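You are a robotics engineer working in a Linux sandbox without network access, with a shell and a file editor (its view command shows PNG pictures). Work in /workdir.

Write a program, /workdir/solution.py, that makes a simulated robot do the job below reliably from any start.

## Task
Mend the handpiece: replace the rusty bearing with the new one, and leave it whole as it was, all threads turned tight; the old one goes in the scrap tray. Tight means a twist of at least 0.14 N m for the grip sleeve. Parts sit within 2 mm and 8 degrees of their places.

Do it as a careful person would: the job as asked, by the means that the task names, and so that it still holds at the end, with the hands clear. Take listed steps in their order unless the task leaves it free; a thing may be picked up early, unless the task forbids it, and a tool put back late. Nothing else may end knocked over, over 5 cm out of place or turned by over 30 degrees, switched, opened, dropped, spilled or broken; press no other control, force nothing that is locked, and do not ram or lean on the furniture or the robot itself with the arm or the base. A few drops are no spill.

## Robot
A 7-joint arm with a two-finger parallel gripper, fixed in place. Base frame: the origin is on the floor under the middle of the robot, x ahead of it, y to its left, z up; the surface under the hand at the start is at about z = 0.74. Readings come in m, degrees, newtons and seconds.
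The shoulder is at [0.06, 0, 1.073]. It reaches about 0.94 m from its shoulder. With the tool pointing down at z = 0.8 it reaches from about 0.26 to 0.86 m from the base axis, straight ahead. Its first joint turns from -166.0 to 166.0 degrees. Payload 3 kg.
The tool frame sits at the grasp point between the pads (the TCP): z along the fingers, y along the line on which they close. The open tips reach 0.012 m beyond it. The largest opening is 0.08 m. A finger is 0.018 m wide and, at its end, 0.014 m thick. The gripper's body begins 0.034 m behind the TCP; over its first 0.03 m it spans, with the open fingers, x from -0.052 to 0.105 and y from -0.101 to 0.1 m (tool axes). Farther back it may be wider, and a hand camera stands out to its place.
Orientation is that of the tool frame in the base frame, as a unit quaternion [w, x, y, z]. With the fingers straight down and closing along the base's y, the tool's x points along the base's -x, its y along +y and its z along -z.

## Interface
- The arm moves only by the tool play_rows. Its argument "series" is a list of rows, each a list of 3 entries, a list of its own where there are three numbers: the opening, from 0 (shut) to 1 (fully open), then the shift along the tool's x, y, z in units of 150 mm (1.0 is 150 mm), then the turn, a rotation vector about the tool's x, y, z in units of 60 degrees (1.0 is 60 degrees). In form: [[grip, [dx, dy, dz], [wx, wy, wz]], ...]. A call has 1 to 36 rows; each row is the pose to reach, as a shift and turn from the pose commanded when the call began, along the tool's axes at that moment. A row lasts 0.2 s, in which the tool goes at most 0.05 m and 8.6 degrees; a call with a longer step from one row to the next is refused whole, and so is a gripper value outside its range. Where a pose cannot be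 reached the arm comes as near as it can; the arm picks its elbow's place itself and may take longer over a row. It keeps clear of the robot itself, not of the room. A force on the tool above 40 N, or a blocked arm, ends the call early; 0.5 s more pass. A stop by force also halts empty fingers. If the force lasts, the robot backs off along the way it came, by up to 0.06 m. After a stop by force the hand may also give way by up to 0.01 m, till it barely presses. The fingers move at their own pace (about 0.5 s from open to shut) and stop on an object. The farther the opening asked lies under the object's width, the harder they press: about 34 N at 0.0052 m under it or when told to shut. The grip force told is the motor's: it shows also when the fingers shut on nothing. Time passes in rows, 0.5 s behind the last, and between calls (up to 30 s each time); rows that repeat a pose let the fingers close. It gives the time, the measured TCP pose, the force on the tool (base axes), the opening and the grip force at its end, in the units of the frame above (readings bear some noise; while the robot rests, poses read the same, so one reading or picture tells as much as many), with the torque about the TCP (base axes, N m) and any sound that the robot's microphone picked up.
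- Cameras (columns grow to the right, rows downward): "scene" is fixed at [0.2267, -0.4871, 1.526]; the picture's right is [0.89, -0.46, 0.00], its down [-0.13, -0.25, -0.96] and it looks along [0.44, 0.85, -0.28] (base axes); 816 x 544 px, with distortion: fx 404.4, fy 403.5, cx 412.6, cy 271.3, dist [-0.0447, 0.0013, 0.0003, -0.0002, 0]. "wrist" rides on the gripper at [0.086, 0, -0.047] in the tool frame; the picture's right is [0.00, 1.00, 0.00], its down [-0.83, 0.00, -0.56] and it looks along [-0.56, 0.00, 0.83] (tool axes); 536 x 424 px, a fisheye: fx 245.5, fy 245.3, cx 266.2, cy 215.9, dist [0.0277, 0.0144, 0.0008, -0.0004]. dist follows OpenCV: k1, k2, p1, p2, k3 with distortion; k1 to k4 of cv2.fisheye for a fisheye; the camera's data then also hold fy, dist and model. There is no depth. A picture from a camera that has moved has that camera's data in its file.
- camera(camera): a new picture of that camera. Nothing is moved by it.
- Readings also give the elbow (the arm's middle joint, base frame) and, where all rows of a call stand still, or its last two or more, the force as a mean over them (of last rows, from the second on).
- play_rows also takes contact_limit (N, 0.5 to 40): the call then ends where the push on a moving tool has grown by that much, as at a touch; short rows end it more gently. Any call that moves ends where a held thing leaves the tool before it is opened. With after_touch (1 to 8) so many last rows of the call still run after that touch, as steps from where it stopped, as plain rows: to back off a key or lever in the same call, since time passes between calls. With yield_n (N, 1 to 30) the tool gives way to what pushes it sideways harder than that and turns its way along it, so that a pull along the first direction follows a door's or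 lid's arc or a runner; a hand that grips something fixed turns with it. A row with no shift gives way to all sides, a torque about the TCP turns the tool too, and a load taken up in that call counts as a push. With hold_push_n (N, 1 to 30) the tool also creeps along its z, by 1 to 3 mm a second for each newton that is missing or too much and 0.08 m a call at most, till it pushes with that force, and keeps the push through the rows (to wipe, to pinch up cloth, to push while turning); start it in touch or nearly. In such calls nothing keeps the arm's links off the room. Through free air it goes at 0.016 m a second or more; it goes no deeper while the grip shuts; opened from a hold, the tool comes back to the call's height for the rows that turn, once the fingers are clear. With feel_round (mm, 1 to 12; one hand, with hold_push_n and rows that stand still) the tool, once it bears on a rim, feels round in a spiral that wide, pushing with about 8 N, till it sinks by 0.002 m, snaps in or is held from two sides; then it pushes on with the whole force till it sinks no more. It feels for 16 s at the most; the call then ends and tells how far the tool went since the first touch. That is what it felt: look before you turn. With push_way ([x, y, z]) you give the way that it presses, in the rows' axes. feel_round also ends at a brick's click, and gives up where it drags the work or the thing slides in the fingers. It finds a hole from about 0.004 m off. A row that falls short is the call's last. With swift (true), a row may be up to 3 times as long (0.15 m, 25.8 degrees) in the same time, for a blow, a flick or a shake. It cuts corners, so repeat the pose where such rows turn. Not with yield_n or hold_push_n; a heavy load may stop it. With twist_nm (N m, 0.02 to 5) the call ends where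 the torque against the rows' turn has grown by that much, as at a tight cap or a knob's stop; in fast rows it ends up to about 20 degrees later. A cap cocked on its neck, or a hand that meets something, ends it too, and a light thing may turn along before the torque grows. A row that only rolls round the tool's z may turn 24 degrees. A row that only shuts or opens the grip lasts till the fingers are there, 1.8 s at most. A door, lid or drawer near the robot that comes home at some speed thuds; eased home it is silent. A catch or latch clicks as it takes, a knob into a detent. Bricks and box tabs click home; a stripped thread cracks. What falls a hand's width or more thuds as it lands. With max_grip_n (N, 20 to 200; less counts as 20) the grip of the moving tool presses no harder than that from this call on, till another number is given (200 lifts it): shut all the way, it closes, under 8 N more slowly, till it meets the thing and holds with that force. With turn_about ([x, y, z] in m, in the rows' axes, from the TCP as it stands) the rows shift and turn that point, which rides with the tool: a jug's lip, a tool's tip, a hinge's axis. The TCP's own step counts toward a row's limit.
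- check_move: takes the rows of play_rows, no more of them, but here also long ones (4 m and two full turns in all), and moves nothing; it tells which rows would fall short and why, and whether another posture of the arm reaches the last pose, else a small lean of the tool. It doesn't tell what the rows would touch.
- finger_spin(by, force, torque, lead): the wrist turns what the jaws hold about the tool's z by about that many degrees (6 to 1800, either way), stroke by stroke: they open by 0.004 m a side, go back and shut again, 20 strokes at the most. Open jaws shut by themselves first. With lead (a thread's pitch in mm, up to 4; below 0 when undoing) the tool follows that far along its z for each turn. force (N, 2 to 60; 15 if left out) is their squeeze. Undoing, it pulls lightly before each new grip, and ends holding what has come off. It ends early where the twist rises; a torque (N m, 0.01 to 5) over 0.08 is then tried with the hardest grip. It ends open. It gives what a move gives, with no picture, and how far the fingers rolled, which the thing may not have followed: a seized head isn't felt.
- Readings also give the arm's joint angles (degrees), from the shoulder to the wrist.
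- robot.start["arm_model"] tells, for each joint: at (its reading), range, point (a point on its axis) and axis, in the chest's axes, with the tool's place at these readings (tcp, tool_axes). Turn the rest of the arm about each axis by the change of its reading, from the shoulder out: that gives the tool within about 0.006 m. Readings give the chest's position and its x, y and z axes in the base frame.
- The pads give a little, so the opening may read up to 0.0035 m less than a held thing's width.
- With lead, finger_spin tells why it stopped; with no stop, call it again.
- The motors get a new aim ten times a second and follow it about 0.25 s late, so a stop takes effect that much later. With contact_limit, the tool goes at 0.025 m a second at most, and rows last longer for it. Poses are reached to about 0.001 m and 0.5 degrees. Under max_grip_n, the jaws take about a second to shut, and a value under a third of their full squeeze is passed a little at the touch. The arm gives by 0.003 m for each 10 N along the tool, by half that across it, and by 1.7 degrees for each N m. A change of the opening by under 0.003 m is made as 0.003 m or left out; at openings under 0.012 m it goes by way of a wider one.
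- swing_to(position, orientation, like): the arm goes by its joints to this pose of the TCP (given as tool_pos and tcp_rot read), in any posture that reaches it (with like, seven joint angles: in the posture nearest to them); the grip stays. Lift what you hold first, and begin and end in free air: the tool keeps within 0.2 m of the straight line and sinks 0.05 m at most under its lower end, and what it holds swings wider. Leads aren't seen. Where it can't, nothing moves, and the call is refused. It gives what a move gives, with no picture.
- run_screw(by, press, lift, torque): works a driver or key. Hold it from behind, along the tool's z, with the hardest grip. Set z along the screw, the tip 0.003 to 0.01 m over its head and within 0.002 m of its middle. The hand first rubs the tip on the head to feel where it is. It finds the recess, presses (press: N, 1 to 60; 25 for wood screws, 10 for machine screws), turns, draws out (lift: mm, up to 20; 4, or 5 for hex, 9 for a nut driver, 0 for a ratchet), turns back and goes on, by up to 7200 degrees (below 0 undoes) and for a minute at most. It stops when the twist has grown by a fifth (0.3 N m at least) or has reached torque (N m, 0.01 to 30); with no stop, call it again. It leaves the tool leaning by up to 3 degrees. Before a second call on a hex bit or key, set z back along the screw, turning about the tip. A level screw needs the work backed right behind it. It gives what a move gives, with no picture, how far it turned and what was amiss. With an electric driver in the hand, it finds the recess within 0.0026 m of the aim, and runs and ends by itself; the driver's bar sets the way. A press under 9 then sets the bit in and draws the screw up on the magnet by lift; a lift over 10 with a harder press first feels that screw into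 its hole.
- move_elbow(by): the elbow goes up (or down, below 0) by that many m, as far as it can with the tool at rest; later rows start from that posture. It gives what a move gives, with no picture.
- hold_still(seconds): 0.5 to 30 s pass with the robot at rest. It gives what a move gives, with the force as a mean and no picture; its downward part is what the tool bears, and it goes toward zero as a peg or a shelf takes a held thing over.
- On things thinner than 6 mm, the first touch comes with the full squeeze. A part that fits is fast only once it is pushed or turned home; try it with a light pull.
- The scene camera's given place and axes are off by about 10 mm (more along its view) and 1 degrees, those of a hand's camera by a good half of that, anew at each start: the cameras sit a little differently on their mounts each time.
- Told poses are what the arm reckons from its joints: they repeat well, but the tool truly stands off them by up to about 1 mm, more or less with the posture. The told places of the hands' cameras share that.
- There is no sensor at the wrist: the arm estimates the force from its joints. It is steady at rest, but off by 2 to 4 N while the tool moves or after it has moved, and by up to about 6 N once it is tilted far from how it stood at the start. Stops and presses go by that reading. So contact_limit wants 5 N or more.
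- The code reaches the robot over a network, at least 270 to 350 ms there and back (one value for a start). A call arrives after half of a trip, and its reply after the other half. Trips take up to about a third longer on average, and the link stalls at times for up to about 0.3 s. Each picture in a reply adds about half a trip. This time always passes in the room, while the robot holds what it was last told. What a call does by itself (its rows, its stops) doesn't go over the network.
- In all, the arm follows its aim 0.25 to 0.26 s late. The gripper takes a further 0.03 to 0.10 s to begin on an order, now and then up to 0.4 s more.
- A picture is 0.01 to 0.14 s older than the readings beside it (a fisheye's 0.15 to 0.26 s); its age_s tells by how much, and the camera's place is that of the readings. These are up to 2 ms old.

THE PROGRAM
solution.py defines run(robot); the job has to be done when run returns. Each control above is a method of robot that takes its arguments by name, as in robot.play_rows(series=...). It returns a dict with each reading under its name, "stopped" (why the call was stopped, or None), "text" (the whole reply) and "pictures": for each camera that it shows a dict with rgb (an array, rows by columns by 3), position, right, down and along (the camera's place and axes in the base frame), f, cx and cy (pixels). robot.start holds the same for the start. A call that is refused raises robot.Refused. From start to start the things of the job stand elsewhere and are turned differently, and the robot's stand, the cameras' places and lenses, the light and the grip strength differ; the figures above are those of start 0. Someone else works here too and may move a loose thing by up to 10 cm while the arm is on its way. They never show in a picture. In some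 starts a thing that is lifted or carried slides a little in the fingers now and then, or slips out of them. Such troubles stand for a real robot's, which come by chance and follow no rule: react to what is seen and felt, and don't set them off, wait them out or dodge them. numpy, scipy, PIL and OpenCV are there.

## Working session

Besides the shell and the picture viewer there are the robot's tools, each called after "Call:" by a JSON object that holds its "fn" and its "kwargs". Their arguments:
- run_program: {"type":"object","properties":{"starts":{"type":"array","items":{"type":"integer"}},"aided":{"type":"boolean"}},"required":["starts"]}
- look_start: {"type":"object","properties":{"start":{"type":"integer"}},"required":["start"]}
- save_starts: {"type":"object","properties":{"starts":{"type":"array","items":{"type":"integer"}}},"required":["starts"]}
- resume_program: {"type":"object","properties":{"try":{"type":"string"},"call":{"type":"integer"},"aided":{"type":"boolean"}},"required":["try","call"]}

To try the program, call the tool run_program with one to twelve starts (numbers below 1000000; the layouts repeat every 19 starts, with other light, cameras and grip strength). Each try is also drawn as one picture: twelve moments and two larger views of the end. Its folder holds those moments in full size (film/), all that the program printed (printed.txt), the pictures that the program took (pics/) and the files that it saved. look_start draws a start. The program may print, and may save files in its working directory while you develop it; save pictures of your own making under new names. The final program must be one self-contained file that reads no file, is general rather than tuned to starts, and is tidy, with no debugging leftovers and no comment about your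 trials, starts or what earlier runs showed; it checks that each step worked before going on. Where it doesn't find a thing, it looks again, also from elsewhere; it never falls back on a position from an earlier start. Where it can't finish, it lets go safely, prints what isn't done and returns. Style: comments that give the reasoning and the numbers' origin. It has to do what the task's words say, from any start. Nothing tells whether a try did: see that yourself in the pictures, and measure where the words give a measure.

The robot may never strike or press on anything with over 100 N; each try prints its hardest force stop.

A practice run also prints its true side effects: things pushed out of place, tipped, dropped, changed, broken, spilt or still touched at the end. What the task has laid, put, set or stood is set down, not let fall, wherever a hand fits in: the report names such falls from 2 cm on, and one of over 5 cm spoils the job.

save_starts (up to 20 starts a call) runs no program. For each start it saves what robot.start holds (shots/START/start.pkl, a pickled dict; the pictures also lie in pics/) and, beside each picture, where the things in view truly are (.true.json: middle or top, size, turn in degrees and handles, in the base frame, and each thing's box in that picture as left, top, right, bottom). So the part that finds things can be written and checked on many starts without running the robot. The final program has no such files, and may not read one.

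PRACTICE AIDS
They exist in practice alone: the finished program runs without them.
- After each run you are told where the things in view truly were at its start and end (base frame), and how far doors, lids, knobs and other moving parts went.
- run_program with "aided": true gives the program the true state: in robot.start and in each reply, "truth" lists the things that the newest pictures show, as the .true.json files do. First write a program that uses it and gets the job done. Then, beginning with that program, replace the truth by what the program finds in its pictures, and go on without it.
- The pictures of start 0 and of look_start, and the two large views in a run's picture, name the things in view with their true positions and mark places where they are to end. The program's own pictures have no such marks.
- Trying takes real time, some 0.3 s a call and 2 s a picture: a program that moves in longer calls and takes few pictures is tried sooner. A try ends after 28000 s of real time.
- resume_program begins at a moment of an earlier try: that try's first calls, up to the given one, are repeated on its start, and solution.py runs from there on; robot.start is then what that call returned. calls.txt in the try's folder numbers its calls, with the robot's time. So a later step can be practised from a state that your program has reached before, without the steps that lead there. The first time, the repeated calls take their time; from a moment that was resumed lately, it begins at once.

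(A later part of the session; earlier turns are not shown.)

```bash
cd /workdir; ls; ls dev; wc -l src/*; cat dev/build.sh; cat src/p1_head.py
```

```text
dev
pics
runs
shots
solution.py
src
start0
base.py
build.sh
cal1.py
cam0.py
core1.py
crop.py
debug.py
e1.py
e10.py
e11.py
e12.py
e13.py
e14.py
e2.py
e3.py
e4.py
e5.py
e6.py
e7.py
e8.py
e9.py
ed.py
homes.pkl
land.pkl
lg.sh
lib0.py
mk9.py
mont.py
rs.sh
stray.py
stray_b.py
t.py
v.py
vis1.py
x1.py
x3.py
x4.py
x5.py
x6.py
x7.py
x8.py
x9.py
zoom.py
  135 src/p1_head.py
  434 src/p2_vision.py
  149 src/p3_arm.py
  845 src/p4_job.py
 1563 total
#!/bin/bash
# usage: build.sh [extra files appended]
cd /workdir; cat src/p[0-9]_*.py "$@" > solution.py; python3 -m pyflakes solution.py 2>/dev/null; python3 -c "import ast;ast.parse(open('solution.py').read())"; wc -l solution.py
"""Mend the handpiece: change its rusty bearing for the new one.

The polisher is pulled and the grip sleeve unscrewed, and both are parked on the parts board. The
rusty bearing goes to the scrap tray and the new one onto the spindle; then sleeve and polisher go
back. Everything is found with the wrist camera, whose mount is first calibrated on the handpiece.
A part that slips from the fingers is looked for, picked up again and set upright.

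Lengths are in m and angles in degrees. A pose on the bench is (x, y, yaw). A stance of the hand is
(yaw, lean): the camera looks along the yaw, and the lean swings the fingertips that way.
"""
from collections import namedtuple
from contextlib import suppress
from itertools import product

import cv2
import numpy as np
from scipy.optimize import least_squares
from scipy.spatial.transform import Rotation

UP = np.array([0.0, 0.0, 1.0])

# The robot, the bench and the job, as the task describes them.
BENCH = 0.74
SHOULDER = np.array([0.06, 0.0, 1.073])
FULL_OPENING = 0.08
FINGERTIP = 0.012
TIGHT = 0.14    # N m

# The parts, measured in calibrated pictures and by touch. Heights are those of the whole handpiece.
COLLAR_TOP = BENCH + 0.085      # the sleeve's lower rim screws down onto it
BEARING_SEAT = BENCH + 0.118
SPINDLE_TOP = BENCH + 0.146
POLISHER_TOP = BENCH + 0.1688
PLATE_TOP = BENCH + 0.010       # of the parts board and of the bearing holder
BLOCK_TOP = BENCH + 0.026       # the board's block, with a hole for the polisher's shank
PEG_TOP = BENCH + 0.028         # the board's peg for the sleeve; the holder's pins are as high
PIN_SEAT = BENCH + 0.022        # the new bearing rests here on its pin
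TRAY_FLOOR = BENCH + 0.004
TRAY_RIM = BENCH + 0.022
HOLE_AT, PEG_AT, PIN_AT = 0.028, -0.026, -0.024     # along the plates, from their middles
HEAD_RADIUS, HEAD_HEIGHT, POLISHER_LENGTH = 0.0096, 0.0073, 0.0348
SLEEVE_RADIUS, SLEEVE_LENGTH = 0.0135, 0.057
BEARING_RADIUS, BEARING_HEIGHT = 0.0085, 0.0065
THREAD_PITCH, THREAD_TURNS = 0.001, 3
CARD_WIDTH, CARD_LENGTH, CARD_LEAN = 0.42, 0.297, 26    # an A3 card that leans back

# A part: the width that the jaws read on it, the opening with which they pass it, and how far the
# TCP is above its lower end in the usual hold. Its shape is one or two turned pieces, each a list
# of (height, radius). Left to itself, it rests with its axis at one of the tilts.
Part = namedtuple("Part", "name width opening hang colour shape tilts")
HEAD_FOOT = POLISHER_LENGTH - HEAD_HEIGHT
POLISHER = Part("polisher", 0.0185, 0.034, HEAD_FOOT + HEAD_HEIGHT / 2, "green",
                (((0, 0.0015), (HEAD_FOOT - 0.002, 0.0015)),
                 ((HEAD_FOOT, HEAD_RADIUS), (POLISHER_LENGTH, HEAD_RADIUS))), (74, 90, 180))
# Held any lower, the sleeve would bring the palm down on the spindle.
SLEEVE = Part("grip sleeve", 0.0255, 0.042, 0.0315, "steel",
              (((0, 0.0127), (0.017, SLEEVE_RADIUS), (0.032, 0.0129), (0.042, 0.011),
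                (SLEEVE_LENGTH, 0.0073)),), (0, 96))
RING = (((0, BEARING_RADIUS), (BEARING_HEIGHT, BEARING_RADIUS)),)
# The old bearing is held near the fingertips, so that it can be set down on the tray's floor.
OLD_BEARING = Part("rusty bearing", 0.016, 0.030, 0.011, "rust", RING, (0, 90, 180))
NEW_BEARING = Part("new bearing", 0.016, 0.032, 0.004, "steel", RING, (0, 90, 180))


class Setback(Exception):
    """A step did not come off; it may be tried again after a fresh look."""


def waist(part):
    """The height of the middle of a part's thickest piece."""
    return (part.shape[-1][0][0] + part.shape[-1][-1][0]) / 2


def unit(vectors):
    return vectors / (np.linalg.norm(vectors, axis=-1, keepdims=True) + 1e-12)


def heading(yaw):
    angle = np.radians(yaw)
    return np.stack([np.cos(angle), np.sin(angle), 0 * angle], axis=-1)


def bearing_of(way):
    return np.degrees(np.arctan2(way[1], way[0]))


def radial(point):
    """The yaw that points from the shoulder to a point."""
    return bearing_of(point[:2] - SHOULDER[:2])


def nearest_turn(yaw, wanted, period=360):
    return wanted + (yaw - wanted + period / 2) % period - period / 2


def at(point, z):
    return np.array([point[0], point[1], z], float)


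def distance(a, b):
    """Distance on the bench, whatever the heights."""
    return np.hypot(a[0] - b[0], a[1] - b[1])


def turned(vectors, yaw):
    return np.asarray(vectors, float) @ np.array([heading(yaw), heading(yaw + 90), UP])


def placed(points, pose):
    """Points of a thing, given in its own axes, in the base frame."""
    return turned(points, pose[2]) + at(pose, 0)


def tool_axes(yaw, lean):
    upright = np.column_stack([-heading(yaw), heading(yaw + 90), -UP])
    return upright @ Rotation.from_euler("y", -lean, degrees=True).as_matrix()


def quaternion_axes(q):
    return Rotation.from_quat([*q[1:], q[0]]).as_matrix()


def hand_boxes(opening):
    """The hand as boxes (low corner, high corner) in tool axes; the four of the fingers first."""
    h = opening / 2
    return np.array([
        [[-0.009, h, -0.010], [0.009, h + 0.014, FINGERTIP]],
        [[-0.009, -h - 0.014, -0.010], [0.009, -h, FINGERTIP]],
        [[-0.011, h, -0.034], [0.011, h + 0.027, -0.010]],
        [[-0.011, -h - 0.027, -0.034], [0.011, -h, -0.010]],
        [[-0.052, -0.101, -0.130], [0.052, 0.101, -0.034]],     # body
        [[0.052, -0.025, -0.110], [0.105, 0.025, -0.034]],      # camera
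        [[-0.060, -0.060, -0.300], [0.060, 0.060, -0.130]]])    # wrist
```

```bash
cd /workdir; cat src/p4_job.py | head -520
```

```text
# ----------------------------------------------------------------------------------------- the job

TRAVEL = BENCH + 0.20   # at this TCP height a held sleeve passes well over the spindle
HOVER = 0.045           # the last picture is taken this far above the working height
TOUCH = 6               # N; the force estimate is off by up to 4 N while the arm moves
LEANS = (0, 8, 16, 24, -10, -20)
STEEP = 28              # at a greater lean, the camera no longer looks down on a held part
SCOOP_LEAN = -40        # the most at which the fingertips reach the bench before the palm does
LOW_LEANS = (0, 10, 20, -15, -30, SCOOP_LEAN)
TIP_LEAN = -55          # from a grip at 18, this tilts a part past its tipping point
# Costs of a stance: from the first on it has no margin left, and from the second on the hand would
# be well inside something, or out of reach.
AWKWARD, WORST = 8, 14
# Where a blocked part is tried next, in mm ahead and to the left. The fittings' chamfers catch
# from about 1 mm, and the camera judges ahead less well than sideways.
PROBES = ((0, 0), (-1, 0), (1, 0), (0, 1), (0, -1), (-1.8, -0.8), (1.8, 0.8), (-1.8, 0.8),
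          (1.8, -0.8), (0, 2), (0, -2), (-3, 0), (3, 0))
# Off the handpiece a part has a seat: on which thing, how far along it, and its lower end's height.
SEATS = {POLISHER: ("board", HOLE_AT, PLATE_TOP), SLEEVE: ("board", PEG_AT, PLATE_TOP),
         NEW_BEARING: ("holder", PIN_AT, PIN_SEAT), OLD_BEARING: ("tray", 0, TRAY_FLOOR)}
# The height of its lower end on the handpiece. Unscrewed, the sleeve rests on top of its thread.
HOMES = {POLISHER: POLISHER_TOP - POLISHER_LENGTH, SLEEVE: COLLAR_TOP + THREAD_TURNS * THREAD_PITCH,
         NEW_BEARING: BEARING_SEAT, OLD_BEARING: BEARING_SEAT}


class Workplace:
    """Where everything is, and how the hand gets there."""

    def __init__(self, robot):
        self.robot, self.arm = robot, Arm(robot)
        self.mount = np.zeros(6)
        self.home = self.card = None    # poses of the handpiece's axis and of the card
        self.poses = {}                 # of the loose things
        self.first_views = []           # of the untouched workplace
        self.spots = {}                 # where parts were laid aside
        # The held part's axis is offset ahead of the TCP, and its lower end drops under the TCP.
        # If it hangs crooked, that tip is off the axis (ahead and to the left); the tips are guesses.
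        self.offset, self.drop, self.tips = 0.0, 0.0, [np.zeros(3)]
        # A part is at "home" on the handpiece, on its "seat" or in the "hand". One that has fallen
        # is "astray" until it is laid "aside".
        self.where = {POLISHER: "home", SLEEVE: "home", OLD_BEARING: "home", NEW_BEARING: "seat"}

    def look(self):
        return View(self.robot.camera(camera="wrist"), self.arm.now, self.mount)

    def beside_home(self, ahead, left, z):
        return placed([ahead, left, z], self.home)

    def survey(self):
        """Find the handpiece, the card and the loose things, and calibrate the camera on them."""
        arm, view = self.arm, View(self.robot.start, self.robot.start, self.mount)
        # Lookouts lie high over everything, on an arc around the robot.
        lookouts = radial(arm.aim) + np.array([0, 40, -40, 80, -80])
        for yaw in [None, *lookouts]:
            if yaw is not None:
                arm.go(at(SHOULDER, 1.15) + 0.42 * heading(yaw), yaw, 0)
                view = self.look()
            for rough in search(view, STAND, view.tcp, 0.6):
                self.home = at(rough, nearest_turn(rough[2], radial(rough), 180))
                try:
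                    arm.go(self.beside_home(-0.03, 0, BENCH + 0.30), self.home[2], 0, FULL_OPENING)
                    if self.calibrate():
                        return
                except Setback as setback:
                    print(f"survey: {setback}")
                arm.to_height(BENCH + 0.30)
        raise Setback("the handpiece was not found")

    def calibrate(self):
        """The camera sits up to 1 cm off its told place. Seen from several sides, the polisher's
        head, the stand and the plates agree only under the right mount."""
        arm, first = self.arm, self.look()
        rough = search(first, STAND, self.home, 0.05)
        if not rough:
            return False
        stand = locate(first, STAND, at(rough[0], nearest_turn(rough[0][2], self.home[2], 180)), 5)[0]
        head, share = locate(first, head_outline(POLISHER_TOP), stand, 14)
        if share < 0.4:
            return False
        self.home = at(head, stand[2])
        outlines = {"head": head_outline(POLISHER_TOP), "stand": STAND}
        poses = {"head": head, "stand": stand}
        views, sightings = [first], []

        def sight(view, names, slack):
            for name in names:
                pose, share = locate(view, outlines[name], poses[name], slack)
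                # A plate that is not about where it was may have been moved, and is left out.
                if share > 0.4 and (name not in LOOSE or distance(pose, poses[name]) < 0.008):
                    yield name, outlines[name], find_edges(view, outlines[name], pose)

        sightings += sight(first, outlines, 0)
        for ahead, left, z, turn in ((0, 0, 0.23, 55), (0, 0, 0.23, -55), (-0.03, -0.11, 0.22, -10),
                                     (-0.03, 0.10, 0.22, 15), (0, 0, 0.205, 0)):
            arm.go(self.beside_home(ahead, left, BENCH + z), self.home[2] + turn)
            views.append(self.look())
            sightings += sight(views[-1], outlines, 20 if len(views) < 4 else 8)
            self.mount, poses = adjust(sightings, self.mount, poses, "soft_l1")
        for view in views:
            view.remount(self.mount)
        # Now the plates can be told apart by their size, and their sharp edges refine the fit.
        for name in ("board", "holder"):
            if any(self.recognise(name, view) for view in views):
                outlines[name], poses[name] = LOOSE[name], self.poses[name]
        for slack, loss in ((3, "soft_l1"), (0, "cauchy")):
            sightings = [seen for view in views for seen in sight(view, outlines, slack)]
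            self.mount, poses = adjust(sightings, self.mount, poses, loss)
        if sum(name == "head" and support(edges, outline, poses[name]) > 0.5
               for name, outline, edges in sightings) < 4:
            self.mount = np.zeros(6)
            return False
        self.home = at(poses["head"], poses["stand"][2])
        cards = (find_card(view, self.home) for view in views)
        self.card, self.first_views = next((card for card in cards if card is not None), None), views
        for name in LOOSE:
            if not any(self.recognise(name, view) for view in views):
                self.hunt(name)
        return True

    def recognise(self, name, view):
        """Look for a loose thing all over one picture."""
        known = self.poses.get(name)
        pose = identify(view, name, *((self.home, 0.4) if known is None else (known, 0.2)))
        if pose is None:
            return False
        if known is not None:
            pose[2] = nearest_turn(pose[2], known[2], 180)
        elif name != "tray":
            # A plate's ends differ by the dark hole in the block or by the bearing's blue seal.
            def mark(end):
                if name == "board":
                    return view.dark_spot(placed([HOLE_AT, 0, BLOCK_TOP], end), 0.0015, 0.0055)
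                seal = placed([PIN_AT, 0, PIN_SEAT + BEARING_HEIGHT], end) + circle(0.0065, 0)
                r, _, b = view.colours(seal).mean(axis=0)
                return b / r
            pose = max(pose, pose + [0, 0, 180], key=mark)
        self.poses[name] = pose
        return True

    def lookouts(self):
        """Pictures from high over the work, from several sides."""
        for ahead, left, turn in ((-0.03, 0, 0), (-0.05, -0.16, -20), (-0.05, 0.16, 20),
                                  (-0.20, 0, 0), (-0.03, -0.10, 60), (-0.03, 0.10, -60)):
            self.travel(self.beside_home(ahead, left, 0), self.home[2] + turn, self.arm.lean,
                        height=BENCH + 0.28)
            yield self.look()

    def revisit(self):
        """The first pictures taken anew, so that what has changed stands out."""
        views = []
        for earlier in self.first_views:
            self.travel(earlier.tcp, nearest_turn(earlier.yaw, self.home[2]), 0, FULL_OPENING, earlier.tcp[2])
            views.append(self.look())
            views[-1].earlier = earlier
            for name in LOOSE:
                self.refresh(name, views[-1])
        return views

    def hunt(self, name):
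        if not any(self.recognise(name, view) for view in self.lookouts()):
            raise Setback(f"the {name} was not found")

    def track(self, name, view):
        """Measure a loose thing again; False if it is not about where it was."""
        pose, share = locate(view, LOOSE[name], self.poses[name])
        if share < 0.35 or distance(pose, self.poses[name]) > 0.005:
            return False
        self.poses[name] = pose
        return True

    def refresh(self, name, view):
        """Keep up with a loose thing if a picture shows its place plainly."""
        in_view = view.sees(placed(LOOSE[name].points, self.poses[name])).mean()
        if in_view > 0.7 and not self.track(name, view):
            self.recognise(name, view)

    def seat(self, part):
        """Where a part's lower end is on its seat."""
        name, along, z = SEATS[part]
        point = placed([along, 0, z], self.poses[name])
        if name == "tray":
            # Of a tray at the end of the arm's reach, the near half is used.
            point -= np.clip(distance(point, SHOULDER) - 0.80, 0, 0.012) * heading(radial(point))
        return point

    def obstacles(self, part, near):
        """Points of all that the hand has to miss near a point, but for the part it deals with."""
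        fitted = {other for other in self.where if self.where[other] == "home" and other is not part}
        points = [post(self.home, SLEEVE_RADIUS, BENCH + 0.04, COLLAR_TOP + 0.005),
                  placed(box_outline("blue", (0.027, 0.027), BENCH + 0.042, 0).points, self.home),
                  post(self.beside_home(0, -0.04, 0), 0.012, BENCH + 0.015, BENCH + 0.04)]    # knob
        if distance(near, self.home) > 0.01:
            points.append(post(self.home, SLEEVE_RADIUS if SLEEVE in fitted else BEARING_RADIUS,
                               COLLAR_TOP, POLISHER_TOP if POLISHER in fitted else SPINDLE_TOP))
        if self.card is not None:
            up, across = np.mgrid[0:CARD_LENGTH:0.01, -CARD_WIDTH / 2 - 0.02:CARD_WIDTH / 2 + 0.021:0.01]
            slope = np.radians(CARD_LEAN)
            face = np.stack([up * np.sin(slope) - 0.005, across, BENCH + up * np.cos(slope)], axis=-1)
            points.append(placed(face.reshape(-1, 3), self.card))
        if "tray" in self.poses:
            points.append(placed(box_outline("red", (0.053, 0.038), TRAY_RIM, 0).points, self.poses["tray"]))
        sleeve_top = PLATE_TOP + SLEEVE_LENGTH if self.where[SLEEVE] == "seat" else PEG_TOP
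        block_top = PLATE_TOP + POLISHER_LENGTH if self.where[POLISHER] == "seat" else BLOCK_TOP
        for name, along, radius, top in (("board", PEG_AT, SLEEVE_RADIUS, sleeve_top),
                                         ("board", HOLE_AT, 0.012, block_top),
                                         ("holder", PIN_AT, 0.007, PEG_TOP),
                                         ("holder", -PIN_AT, 0.007, PEG_TOP)):
            if name in self.poses and distance(near, placed([along, 0, 0], self.poses[name])) > 0.005:
                points.append(post(placed([along, 0, 0], self.poses[name]), radius, PLATE_TOP, top))
        points += [post(spot, 0.02, BENCH, BENCH + POLISHER_LENGTH) for other, spot in self.spots.items()
                   if self.where[other] == "aside" and other is not part]
        points = np.vstack(points)
        return points[np.linalg.norm(points[:, :2] - near[:2], axis=1) < 0.25]

    def effort(self, point, yaw, lean, opening, obstacles, margin):
        """The cost of working at a point, straight down from above. The hand likes to face the
        bench upright, to keep a margin clear and to stay short of the arm's limits."""
        axes = tool_axes(yaw, lean)
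        column = [at(point, z) for z in np.linspace(point[2], max(point[2], TRAVEL), 4)]
        room = min(clearance(p, axes, opening, obstacles) for p in column)
        stretch = max(wrist_reach(p, axes) for p in column)
        twist = abs(yaw - radial(point) - 45)
        return (abs(yaw - self.home[2]) / 100 + abs(lean) / 8 + 600 * max(0, margin - room)
                + 1000 * max(0, stretch - 0.706) + 0.15 * max(0, twist - 150))

    def stance(self, part, point, leans):
        """The best (cost, yaw, lean) for dealing with a part at a point. Ties go to the lower yaw,
        so that a part is taken up as it was set down."""
        obstacles = self.obstacles(part, point)
        return min((round(self.effort(point, yaw, lean, part.opening, obstacles, 0.012), 3), yaw, lean)
                   for yaw in wrist_yaw(self.home[2] + np.arange(0, 360, 10), point) for lean in leans)

    def travel(self, point, yaw, lean, opening=None, height=TRAVEL):
        """Up, and over to above a point; higher than usual where the card is in the way."""
        arm = self.arm
        obstacles = self.obstacles(arm.load, (arm.aim + at(point, 0)) / 2)
        for z in (height, BENCH + 0.26, BENCH + 0.32):
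            z = max(z, height)
            way = np.linspace(np.r_[at(arm.aim, z), arm.yaw, arm.lean], np.r_[at(point, z), yaw, lean], 12)
            if all(clearance(p[:3], tool_axes(*p[3:]), arm.opening, obstacles) > 0.01 for p in way):
                break
        if arm.aim[2] < z - 0.002:
            arm.to_height(z, step=0.025)
        step = 0.03 if arm.load else 0.04
        # Far out, the hand reaches only while it leans outwards; it draws in to turn.
        excess = max(wrist_reach(p[:3], tool_axes(*p[3:])) for p in way) - 0.715
        if excess > 0:
            inward = -(excess + 0.015) * heading(radial(point))
            arm.go(at(arm.aim, z) + inward, step=step)
            arm.go(at(point, z) + inward, yaw, lean, opening, step=step)
        arm.go(at(point, z), yaw, lean, opening, step=step)

    def approach(self, part, leans):
        """Hover over a part's seat, which someone may have moved meanwhile, and measure it anew.
        Gives the pictures from travel height and from close by."""
        arm, name = self.arm, SEATS[part][0]
        for _ in range(6):
            target = self.seat(part) + part.hang * UP
            _, yaw, lean = self.stance(part, target, leans)
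            self.travel(target, yaw, lean, None if arm.load else part.opening)
            view, planned = self.look(), dict(self.poses)
            for other in LOOSE.keys() - {name}:
                self.refresh(other, view)
            if not self.track(name, view) and not self.recognise(name, view):
                self.hunt(name)
            if distance(arm.aim, target) > 0.005 or any(
                    distance(planned[other], self.poses[other]) > 0.005 for other in LOOSE):
                continue
            arm.go(self.seat(part) + (part.hang + HOVER) * UP, step=0.03)
            close = self.look()
            if self.track(name, close):
                return view, close
        raise Setback(f"the {name} could not be measured")

    def over_home(self, part, leans):
        arm = self.arm
        _, yaw, lean = self.stance(part, at(self.home, HOMES[part] + part.hang), leans)
        self.travel(self.home, yaw, lean, None if arm.load else part.opening)

    def is_at(self, part, foot, view):
        """Does the picture show a part standing with its lower end at a point?"""
        if part is POLISHER:
            return view.shows("green", foot + circle(0.0065, POLISHER_LENGTH - 0.001)).mean() > 0.5
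        if part is SLEEVE:
            tops = bench_grid(foot, 0.003, foot[2] + SLEEVE_LENGTH, 0.0015).reshape(-1, 3)
            return max(view.dark_spot(top, 0.003, 0.0063) for top in tops) > 0.45    # its hole
        colour = "blue" if part is NEW_BEARING else "rust"
        return view.shows(colour, foot + circle(0.0065, BEARING_HEIGHT)).mean() > 0.25

    def is_seated(self, part, view):
        if part is not OLD_BEARING:
            return self.is_at(part, self.seat(part), view)
        floor = np.stack(np.broadcast_arrays(np.arange(-0.046, 0.047, 0.001)[:, None],
                                             np.arange(-0.031, 0.032, 0.001), TRAY_FLOOR + 0.005), axis=-1)
        # Seen from above, the bearing takes the red out of some 200 of these square millimetres.
        red, green, _ = view.colours(placed(floor, self.poses["tray"])).T
        return 80 < np.sum(red - green < np.median(red - green) / 2) < 500

    def is_home(self, part, view):
        if part is SLEEVE:
            # It is there if it hides the bearing.
            return not any(self.is_at(bearing, at(self.home, BEARING_SEAT), view)
                           for bearing in (OLD_BEARING, NEW_BEARING))
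        # A polisher that is not pushed home stands higher.
        return any(self.is_at(part, at(self.home, HOMES[part] + up), view)
                   for up in ((0, 0.005, 0.01) if part is POLISHER else (0,)))


class Salvage(Workplace):
    """Gets a fallen part back into the hand, upright. If it has toppled, it is first moved to a
    free spot, where the hand has room to grip it aslant."""

    def __init__(self, robot):
        super().__init__(robot)
        self.misses = []    # stances in which the fingers have just failed to get a part

    def hold(self, part, foot, tilt=0):
        """Note how a part sits in the fingers, from where its lower end was when they shut and how
        far it was tilted towards the yaw."""
        x, _, z = (foot - self.arm.position) @ tool_axes(self.arm.yaw, -tilt)
        self.offset, self.drop = -x, z
        self.where[part], self.tips = "hand", [np.zeros(3)]

    def floor(self, point):
        """The point under a point on the bench, on a plate or in the tray."""
        for name, pose in self.poses.items():
            if np.all(abs(turned(at(point - pose, 0), -pose[2])[:2]) < LOOSE[name].half):
                return at(point, TRAY_FLOOR if name == "tray" else PLATE_TOP)
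        return at(point, BENCH)

    def walls(self):
        """The low walls that a fingertip meets near the bench, at their top and halfway down."""
        tops = np.vstack([placed(STAND.points, self.home),
                          *(placed(LOOSE[name].points, self.poses[name]) for name in LOOSE)])
        return np.vstack([tops, tops - (tops[:, 2:] - BENCH) / 2 * UP])

    def free_spot(self, part):
        """Bare bench in easy reach, with room for the hand to turn on the spot."""
        grid = bench_grid(self.home, 0.3, BENCH, 0.02).reshape(-1, 3)
        spots = []
        for spot in grid[abs(np.linalg.norm(grid[:, :2] - SHOULDER[:2], axis=1) - 0.52) < 0.13]:
            ring = spot + circle(0.05, 0)
            if any(np.mean(view.sees(ring) & view.shows("bench", ring)) > 0.95 for view in self.first_views):
                points = np.vstack([self.obstacles(part, spot), self.walls()])
                # Tall things have to be missed by the hand's body, which reaches out 0.115.
                room = np.linalg.norm(points[:, :2] - spot[:2], axis=1) - 0.06 * (points[:, 2] > BENCH + 0.04)
                spots.append((min(room.min(), 0.09) - 0.05 * distance(spot, self.home), *spot))
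        if not spots or max(spots)[0] < 0.06:
            raise Setback("there is no free spot on the bench")
        return np.array(max(spots)[1:])

    def inspect(self, part, near):
        """Pictures of a place from three sides, each from as close as the hand can come."""
        obstacles, views = self.obstacles(part, near), []
        earlier = min((view for view in self.first_views if view.sees(near + circle(0.03, 0)).all()),
                      key=lambda view: distance(view.eye, near), default=None)
        # The upright hand reaches 0.75 from the shoulder at any yaw.
        station = near - max(0, distance(near, SHOULDER) - 0.75) * heading(radial(near))
        for yaw in self.home[2] + np.array([-60, 30, 120]):
            self.travel(station, yaw, 0, FULL_OPENING)
            for z in (BENCH + 0.09, BENCH + 0.14):
                if clearance(at(station, z), self.arm.axes, FULL_OPENING, obstacles) > 0.015:
                    self.arm.to_height(z, step=0.025)
                    break
            views.append(self.look())
            views[-1].earlier = earlier
        return views

    def fits(self, part, views, spots):
        """The (likeness, waist, axis) of a part near each of some spots, the best first."""
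        # Other steel that is new in the pictures: a parked part, or the new bearing's bare pin.
        taken = [(self.seat(other), 0.018) for other in SEATS if self.where[other] == "seat"]
        taken += [(self.spots[other], 0.03) for other in self.spots
                  if self.where[other] == "aside" and other is not part]
        taken += [(self.seat(NEW_BEARING), 0.008)]
        fits = [fit_part(views, part, self.floor(spot)) for spot in spots]
        return sorted((fit for fit in fits
                       if part.colour != "steel" or all(distance(fit[1], spot) > gap for spot, gap in taken)),
                      key=lambda fit: -fit[0])

    def find(self, part):
        """The waist and axis of a loose part. What looks like it from afar is inspected closely."""
        if self.where[part] == "aside":
            places = [self.spots[part]]
        else:
            views = self.revisit()
            fits = self.fits(part, views, new_spots(views, part, self.home, 0.4))
            places = [self.floor(centre) for score, centre, _ in fits[:3] if score > 0.12]
        for place in places:
            views = self.inspect(part, place)
            for score, centre, axis in self.fits(part, views, [place, *new_spots(views, part, place, 0.04)]):
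                if score > 0.3:
                    return centre, axis
        raise Setback("it was not found")

    def grips(self, part, centre, axis, leans, turns):
        """The ways to grip a loose part with the hand turned by one of the turns from its axis:
        (cost, yaw, lean, the least and the most width between the jaws, x, y, z)."""
        obstacles, walls = self.obstacles(part, centre), self.walls()
        lying, length = abs(axis[2]) < 0.9, part.shape[-1][-1][0] - part.shape[-1][0][0]
        for turn, lean in product(turns if lying else range(0, 360, 15), leans):
            yaw = wrist_yaw(bearing_of(axis) + turn, centre)
            axes, (along, across, _) = tool_axes(yaw, lean), abs(heading(turn * lying))
            # Jaws that close askew may or may not turn the part into line.
            most = along * part.width + across * length
            least = min(most, part.width, length if across > 0.1 else most)
            low = max(centre[2], self.floor(centre)[2] + 0.001 + depth(hand_boxes(0)[:2], axes))
            # In a tight place, the edge or the very end of the pads will do. On the faces of the
            # polisher's head, they have to stay beside its shank.
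            on_faces = part is POLISHER and across > 0.1
            shifts = (-0.013, 0.013) if on_faces else (0, -0.004, 0.004, -0.008, 0.008)
            for shift, lift in product(shifts, (0, 0.005)):
                point = at(centre, low + lift) + shift * heading(yaw)
                x, _, z = (centre - point) @ axes
                if np.min(np.abs(shifts)) - 0.002 < abs(x) < max(shifts) + 0.001 and z < FINGERTIP:
                    # No wall may be under the open fingers, nor between them.
                    room = min(clearance(point, axes, opening, walls) for opening in (0, most + 0.012))
                    cost = (self.effort(point, yaw, lean, most + 0.012, obstacles, 0.005)
                            + 1000 * max(0, 0.004 - room) + 200 * (abs(x) + lift)
                            + 300 * max(0, z - 0.006) + 6 * along * across)
                    if cost < WORST:
                        tried = sum(np.hypot(nearest_turn(yaw - miss[0], 0, 180), 2 * (lean - miss[1])) < 25
                                    for miss in self.misses)
                        yield cost + 3 * tried, yaw, lean, least, most, *point

    def drag(self, part, centre, grip_cost):
        """Press the shut fingertips on a part and slide it to where a grip costs less; False if
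        there is no such way."""
        arm, obstacles, walls = self.arm, self.obstacles(part, centre), self.walls()
        top = 2 * centre - self.floor(centre)

        def pressing(yaw, lean, shift):
            """The cost and the TCP with the fingertips' lowest edge on the part."""
            axes = tool_axes(yaw, lean)
            point = top + shift - axes @ [0.009 * np.sign(lean), 0, FINGERTIP]
            return (self.effort(point, yaw, lean, 0, obstacles, 0.005)
                    + 1000 * max(0, 0.002 - clearance(point, axes, 0, walls)), point)

        yaw, lean = min(product(wrist_yaw(self.home[2] + np.arange(0, 360, 15), centre), LOW_LEANS),
                        key=lambda stance: pressing(*stance, 0)[0])
        drags, limit = [], min(grip_cost(centre) - 1, WORST)
        for way in heading(np.arange(0, 360, 30)):
            shifts = np.linspace(0, 0.05, 6)[:, None] * way
            # The part may slide along a wall or away from it, but not into it.
            gaps = np.linalg.norm((centre + shifts[:, None] - walls)[..., :2], axis=-1).min(axis=1)
            cost = max(pressing(yaw, lean, shift)[0] for shift in shifts)
            if cost < limit and gaps.min() > min(gaps[0], part.width / 2) - 0.002:
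                then = grip_cost(centre + shifts[-1])
                if then < limit:
                    drags.append((cost + then, *shifts[-1]))
        if not drags:
            return False
        point = pressing(yaw, lean, 0)[1]
        self.travel(point, yaw, lean, 0)
        arm.to_height(point[2] + 0.015, step=0.005, touch=TOUCH + 2)
        arm.to_height(point[2] - 0.005, step=0.002, touch=TOUCH)
        # The arm gives by 0.3 mm for each newton, so this presses with some 7 N.
        arm.to_height(arm.position[2] - 0.002)
        arm.go(arm.aim + min(drags)[1:], step=0.003, touch=2 * TOUCH)
        arm.to_height(arm.aim[2] + 0.02, step=0.004)
        return True

    def seize(self, part, centre, axis, leans, turns):
        def best(place):
            return min(self.grips(part, place, axis, leans, turns), default=[np.inf])

        arm, grip = self.arm, best(centre)
        if grip[0] > AWKWARD and self.drag(part, centre, lambda place: best(place)[0]):
            self.misses.clear()
            raise Setback("it had to be dragged clear")
        if grip[0] == np.inf:
            raise Setback("the hand cannot get at it")
        _, yaw, lean, least, most, *point = grip
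        self.misses.append((yaw, lean))
        self.travel(point, yaw, lean, most + 0.012)
        if not arm.go(point, step=0.004, touch=TOUCH + 2):
            arm.to_height(arm.position[2] + 0.001)
        arm.grip(part._replace(width=least, opening=most + 0.012), most - least)
        self.misses.clear()

    def lay_aside(self, part, spot, yaw, lean):
        """Lay the held part down on the bench."""
        arm = self.arm
        arm.to_height(arm.aim[2] + 0.03, step=0.008)
        self.travel(spot, wrist_yaw(yaw, spot), lean)
        arm.to_height(BENCH + 0.07, step=0.02)
        body, fingers = (depth(boxes, arm.axes) for boxes in np.split(hand_boxes(0), [4])[::-1])
        # The fingers open only a little, so that a round part comes to rest between them.
        opening = arm.now["width"] + 0.006
        with suppress(Setback):     # if it slips now, it is as good as down
            if not arm.to_height(BENCH + max(body + 0.003, fingers - 0.003), step=0.003, touch=TOUCH):
                arm.to_height(arm.position[2] + 0.001)
        arm.release(opening)
        self.robot.hold_still(seconds=1)
        arm.to_height(BENCH + 0.07, step=0.006)
        self.where[part], self.spots[part] = "aside", spot

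    def rescue(self, part):
        """Take a loose part in the hand or, if it cannot be held upright yet, lay it down better."""
        arm, (centre, axis) = self.arm, self.find(part)
        tilt = min(part.tilts, key=lambda rest: abs(rest - np.degrees(np.arccos(axis[2]))))
        any_turn = range(0, 360, 90 if part is POLISHER else 15)
        if part is OLD_BEARING or tilt == 0 or (part is NEW_BEARING and tilt == 180):
            self.seize(part, centre, axis, LEANS, any_turn)
            self.hold(part, centre - waist(part) * UP)
            arm.to_height(arm.aim[2] + 0.03, step=0.008)
        elif self.where[part] == "astray":
            spot = self.free_spot(part)
            self.seize(part, centre, axis, LOW_LEANS, any_turn)
            self.lay_aside(part, spot, arm.yaw + self.facing(part, spot) - bearing_of(axis), arm.lean)
        elif part is not NEW_BEARING and tilt != 180:
            # A quarter turn of the lean stands it up; the hand cannot lean far either way.
            self.seize(part, centre, axis, (SCOOP_LEAN,), (0,))
            axis = np.sin(np.radians(tilt)) * heading(arm.yaw) + np.cos(np.radians(tilt)) * UP
            self.hold(part, centre - waist(part) * axis, tilt)
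            arm.to_height(arm.aim[2] + 0.03, step=0.008)
            self.travel(centre, arm.yaw, SCOOP_LEAN + tilt)
        else:
            # What stands on its head or on its edge is tipped over.
            self.seize(part, centre, axis, (18,), (0, 180))
```

```bash
cd /workdir; cat src/p4_job.py | sed -n 520,845p
```

```text
            self.seize(part, centre, axis, (18,), (0, 180))
            self.lay_aside(part, self.spots[part], self.facing(part, self.spots[part]), TIP_LEAN)

    def facing(self, part, spot):
        """The yaw at which the hand can best lean far over at a spot."""
        return self.stance(part, spot + 0.03 * UP, (TIP_LEAN,))[1]


class Repair(Salvage):
    """The steps of the job. Each is checked, and tried again from what is then seen."""

    screwed = True      # the sleeve is on its thread

    def bring(self, part, goals):
        """Move a part to the first of the goals, until it is found at one of them."""
        for _ in range(14):
            try:
                if self.where[part] != "hand":
                    self.take(part)
                elif goals[0] == "home":
                    self.fit(part)
                elif part is OLD_BEARING:
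                    self.scrap(part)
                else:
                    self.park(part)
            except Setback as setback:
                print(f"{part.name}: {setback}")
                if self.where[part] != "hand" or not self.arm.load:
                    self.let_go()
                    self.where[part] = self.whereabouts(part)
            if self.where[part] in goals:
                return
        raise Setback(f"the {part.name} could not be moved")

    def let_go(self):
        """Lay down what is held, and open the fingers."""
        arm = self.arm
        if arm.load:
            part = next(part for part in self.where if part.name == arm.load.name)
            spot = self.free_spot(part)
            _, yaw, lean = self.stance(part, spot + 0.03 * UP, (np.clip(arm.lean, -30, 12),))
            self.lay_aside(part, spot, yaw, lean)
        arm.go(opening=max(arm.opening, OLD_BEARING.opening))

    def whereabouts(self, part):
        self.where[part] = "astray"
        self.over_home(part, (0,))
        if self.is_home(part, self.look()):
            return "home"
        # A bearing that has fallen into the tray is still to be set down properly.
        seated = part is not OLD_BEARING and self.is_seated(part, self.approach(part, LEANS)[0])
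        return "seat" if seated else "astray"

    def shared_lean(self, part):
        """A part stays upright only if it is set down with the lean with which it was picked up."""
        if part is OLD_BEARING:
            return 0
        ends = at(self.home, HOMES[part] + part.hang), self.seat(part) + part.hang * UP
        return min(LEANS, key=lambda lean: sum(self.stance(part, end, (lean,))[0] for end in ends))

    def close_on(self, part, point):
        """Come down around a part that stands at a point, and grip it."""
        arm = self.arm
        if not arm.go(point, step=0.005, touch=TOUCH + 2) and not arm.go(point, step=0.003, touch=TOUCH + 2):
            raise Setback(f"the fingers met something beside the {part.name}")
        arm.grip(part)
        self.hold(part, at(point, arm.position[2] - part.hang))

    def take(self, part):
        {"home": self.take_off, "seat": self.pick_up}.get(self.where[part], self.rescue)(part)

    def take_off(self, part):
        """Take a part off the handpiece."""
        arm, grip, lean = self.arm, at(self.home, HOMES[part] + part.hang), self.shared_lean(part)
        self.over_home(part, (0,) if part is SLEEVE and self.screwed else (lean,))
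        view = self.look()
        if part is POLISHER:
            grip[2] -= min(0, head_sag(view, at(self.home, POLISHER_TOP)))
        elif part is SLEEVE and self.screwed:
            self.unscrew()
        elif not self.is_home(part, view):
            raise Setback("it is not on the handpiece")
        if arm.load and abs(lean) > 1:
            # The sleeve is unscrewed upright, and then gripped anew with the lean.
            arm.go(grip - 0.004 * UP, step=0.003, touch=TOUCH)
            arm.release(part.opening)
            self.over_home(part, (lean,))
        if not arm.load:
            arm.go(grip + 0.015 * UP, step=0.02)
            self.close_on(part, grip)
        # Straight up and slowly, until the part is off the spindle.
        arm.go(at(self.home, SPINDLE_TOP + part.hang + 0.008), step=0.004 if part is POLISHER else 0.008)

    def around_sleeve(self, foot):
        """Centre the open fingers on the fitted sleeve, whose lower end is at that height."""
        self.arm.go(at(self.home, foot + SLEEVE.hang), opening=SLEEVE.opening, step=0.005, touch=TOUCH + 2)

    def unscrew(self):
        """Turn the sleeve back until a light pull lifts it; ends holding it."""
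        arm = self.arm
        arm.go(at(self.home, SPINDLE_TOP), step=0.02)
        self.around_sleeve(COLLAR_TOP)
        # One call manages a little less than the three turns.
        for turn in (950, 250, 250, 250, 400, 400, 950):
            arm.spin(by=-turn, force=60, lead=-1000 * THREAD_PITCH)
            if turn < 950 and arm.try_grip(SLEEVE):
                start = arm.position[2]
                free = arm.to_height(start + 0.008, step=0.002, touch=TOUCH + 2)
                if free and arm.position[2] > start + 0.006:
                    self.screwed = False
                    self.hold(SLEEVE, at(self.home, arm.position[2] - SLEEVE.hang))
                    return
                arm.release(SLEEVE.opening)
            self.around_sleeve(HOMES[SLEEVE])
        raise Setback("it did not come off its thread")

    def pick_up(self, part):
        """Take a part from its seat."""
        arm, name = self.arm, SEATS[part][0]
        if not any(self.is_seated(part, view) for view in self.approach(part, (self.shared_lean(part),))):
            raise Setback(f"it is not on the {name}")
        foot = self.seat(part)
        self.close_on(part, foot + part.hang * UP)
        arm.to_height(foot[2] + part.hang + 0.012, step=0.003)
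        # A part that jams takes the light plate along; then it is set back and gripped anew.
        if not self.track(name, self.look()) and not self.recognise(name, self.look()):
            arm.to_height(foot[2] + part.hang - 0.002, step=0.003, touch=TOUCH)
            arm.release(part.opening)
            raise Setback(f"the {name} came along")
        arm.to_height(foot[2] + part.hang + HOVER, step=0.008)

    def hang(self, part, view):
        """How far below the TCP the held part now ends; it may have slid in the fingers."""
        foot = view.tcp + self.offset * heading(view.yaw) - self.drop * UP
        if part is NEW_BEARING or self.arm.lean > STEEP:
            return self.drop
        if part is POLISHER:
            return self.drop + head_sag(view, foot + POLISHER_LENGTH * UP)
        return self.drop + sleeve_sag(view, foot)

    def measure_tip(self, *views):
        """The polisher can hang crooked by a few degrees, which is millimetres at its tip. Its
        shank is faint against some backgrounds, so only what two pictures agree on is believed."""
        tips = [np.zeros(3)]
        for view in views:
            head = view.tcp + self.offset * heading(view.yaw)
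            head[2] += POLISHER.hang - self.hang(POLISHER, view)
            tips.append(turned(shank_tip(view, head), -view.yaw))
        tip = np.median(tips, axis=0)
        # A drawing on the card behind it can mislead both, so plumb remains the second guess.
        self.tips = [tip, np.zeros(3)] if np.linalg.norm(tip) > 0.0012 else [tip]

    def look_from_above(self):
        self.arm.to_height(max(self.arm.aim[2], TRAVEL), step=0.025)
        return self.look()

    def insert(self, part, foot, mouth, hang, force=TOUCH):
        """Lower the held part until its lower end, which enters at the height of the mouth, is at
        the foot. Where it is blocked, it is tried again a little aside."""
        arm = self.arm
        # How well its height is known; a bearing's slide in the fingers is not measured.
        play = {POLISHER: 0.004, SLEEVE: 0.006}.get(part, 0.010)
        level = mouth + hang + play
        for probe, tip in product(PROBES, self.tips):
            axis = foot + turned([probe[0] / 1000 - self.offset, probe[1] / 1000, 0], arm.yaw)
            entry = axis - turned(tip, arm.yaw)
            arm.go(at(entry, level), step=0.01)
            # The polisher's tip goes in first; then the hand comes over it and so sets it upright.
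            if part is POLISHER and not arm.go(at(entry, mouth + hang - 0.005), step=0.002, touch=TOUCH + 2):
                arm.to_height(level, step=0.005)
                continue
            # A touch may be no more than a chamfer that guides the part, so it is followed up.
            for _ in range(4):
                before = arm.position[2]
                arm.go(at(axis, foot[2] + hang - 0.007), step=0.004, touch=force)
                short = arm.position[2] - foot[2] - hang
                if short < -0.005:
                    arm.to_height(mouth + hang + play, step=0.005)
                    raise Setback("there was nothing under it")
                if short < play:
                    return
                if before - arm.position[2] < 0.001:
                    break
            level = mouth + hang + play if part is POLISHER else arm.position[2] + 0.004
            arm.to_height(level, step=0.005)
        arm.to_height(mouth + hang + play, step=0.005)
        raise Setback("it would not go into its place")

    def park(self, part):
        """Stand the held polisher or sleeve on the parts board."""
        arm = self.arm
        before = self.look_from_above()
        after, close = self.approach(part, (arm.lean,))
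        if part is POLISHER:
            self.measure_tip(before, after)
        foot = self.seat(part)
        self.insert(part, foot, BLOCK_TOP if part is POLISHER else PEG_TOP, self.hang(part, close))
        arm.release(part.opening)
        arm.to_height(foot[2] + part.hang + HOVER + 0.02, step=0.015)
        view = self.look()
        self.track("board", view)
        if not self.is_seated(part, view):
            raise Setback("it did not stay on the board")
        self.where[part] = "seat"

    def scrap(self, part):
        """Lay the held bearing on the tray's floor. It need not stay level."""
        arm = self.arm
        self.approach(part, LEANS)
        foot = self.seat(part)
        arm.go(foot + 0.025 * UP, step=0.02)
        arm.go(foot + (FINGERTIP - 0.006) * UP, step=0.003, touch=TOUCH)
        # Just off the floor, or the opening fingers would drag the tray along.
        arm.to_height(arm.position[2] + 0.0015)
        arm.release(part.opening)
        # So light a part can cling to a pad; then the fingers close on it again.
        arm.to_height(arm.aim[2] + 0.02, step=0.01)
        if arm.try_grip(part):
            raise Setback("it clung to a finger")
        if not self.is_seated(part, self.look_from_above()):
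            raise Setback("it did not stay in the tray")
        self.where[part] = "seat"

    def fit(self, part):
        """Put the held part on the handpiece."""
        arm, foot = self.arm, at(self.home, HOMES[part])
        before = self.look_from_above() if part is POLISHER else None
        self.over_home(part, (arm.lean,))
        after = self.look()
        if part is POLISHER and arm.lean < STEEP:
            self.measure_tip(before, after)
        hang = self.hang(part, after)
        # The polisher has to pass the chuck's catch, which takes up to 20 N.
        self.insert(part, foot, SPINDLE_TOP, hang, 26 if part is POLISHER else TOUCH)
        arm.release(part.opening)
        self.over_home(part, (0,))
        if not self.is_home(part, self.look()):
            raise Setback("it did not stay on the handpiece")
        self.where[part] = "home"

    def run_down(self):
        """Spin the sleeve down its thread; True once it bears on the collar."""
        arm = self.arm
        self.over_home(SLEEVE, (0,))
        arm.go(at(self.home, SPINDLE_TOP), step=0.02)
        self.around_sleeve(HOMES[SLEEVE])
        self.screwed = True
        for _ in range(4):
            reason = arm.spin(by=1200, force=30, lead=1000 * THREAD_PITCH, torque=TIGHT + 0.08)
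            if "twist" in reason and collar_gap(self.look(), self.home) < 0.001:
                return True
            self.around_sleeve(COLLAR_TOP + 0.002)
        return False

    def tighten(self):
        """Screw the sleeve tight. If it misses its thread, it is taken off and put on afresh."""
        arm = self.arm
        for tries_left in (2, 1, 0):
            if self.run_down():
                break
            if not tries_left:
                raise Setback("the grip sleeve did not run down its thread")
            self.bring(SLEEVE, ("hand",))
            self.bring(SLEEVE, ("home",))
        # The arm's torque estimate is off by some 0.1 N m, so a margin is added. The pads hold up
        # to 0.4 N m or more, but that depends on the strength of the grip.
        for margin in (0.2, 0.1, 0.1):
            arm.go(at(self.home, COLLAR_TOP + SLEEVE.hang + 0.001), self.home[2] + 20, 0, SLEEVE.opening)
            arm.grip(SLEEVE)
            tight = arm.twist(40, TIGHT + margin)
            arm.release(SLEEVE.opening)
            if tight:
                return
        raise Setback("the twist did not rise")

    def press_polisher(self):
        """See that the polisher's head is as low as it was, and press it down if not."""
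        arm = self.arm
        for force in (25, 32, 39, None):
            self.over_home(POLISHER, (0,))
            if head_sag(self.look(), at(self.home, POLISHER_TOP)) > -0.0015:
                return
            if force:
                arm.go(at(self.home, TRAVEL), opening=0)
                arm.to_height(POLISHER_TOP + FINGERTIP - 0.012, step=0.003, touch=force)
                arm.to_height(TRAVEL)
        raise Setback("the polisher stands too high")

    def steps(self):
        return (("find the handpiece", self.survey),
                ("pull the polisher", lambda: self.bring(POLISHER, ("seat", "aside"))),
                ("take off the grip sleeve", lambda: self.bring(SLEEVE, ("seat", "aside"))),
                ("scrap the rusty bearing", lambda: self.bring(OLD_BEARING, ("seat",))),
                ("fit the new bearing", lambda: self.bring(NEW_BEARING, ("home",))),
                ("put on the grip sleeve", lambda: self.bring(SLEEVE, ("home",))),
                ("tighten the grip sleeve", self.tighten),
                ("put in the polisher", lambda: self.bring(POLISHER, ("home",))),
                ("press the polisher home", self.press_polisher))

    def can_skip(self, step):
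        """A lost rusty bearing or a slack sleeve need not keep the handpiece in pieces."""
        return not self.arm.load and (step.startswith("scrap") and self.where[OLD_BEARING] == "astray"
                                      or step.startswith("tighten") and self.where[SLEEVE] == "home")

    def withdraw(self):
        try:
            self.let_go()
            self.arm.to_height(max(self.arm.aim[2], BENCH + 0.28))
        except (Setback, self.robot.Refused) as reason:
            print(f"The hand could not be withdrawn: {reason}.")


def run(robot):
    repair, undone = Repair(robot), []
    steps = repair.steps()
    for number, (name, step) in enumerate(steps):
        try:
            step()
        except Exception as reason:     # whatever it is, the hand still has to let go and withdraw
            print(f"Could not {name}: {reason}.")
            if not repair.can_skip(name):
                undone += [name for name, _ in steps[number:]]
                break
            undone.append(name)
    repair.withdraw()
    print(f"Not done: {'; '.join(undone)}." if undone else "The handpiece is mended.")
```

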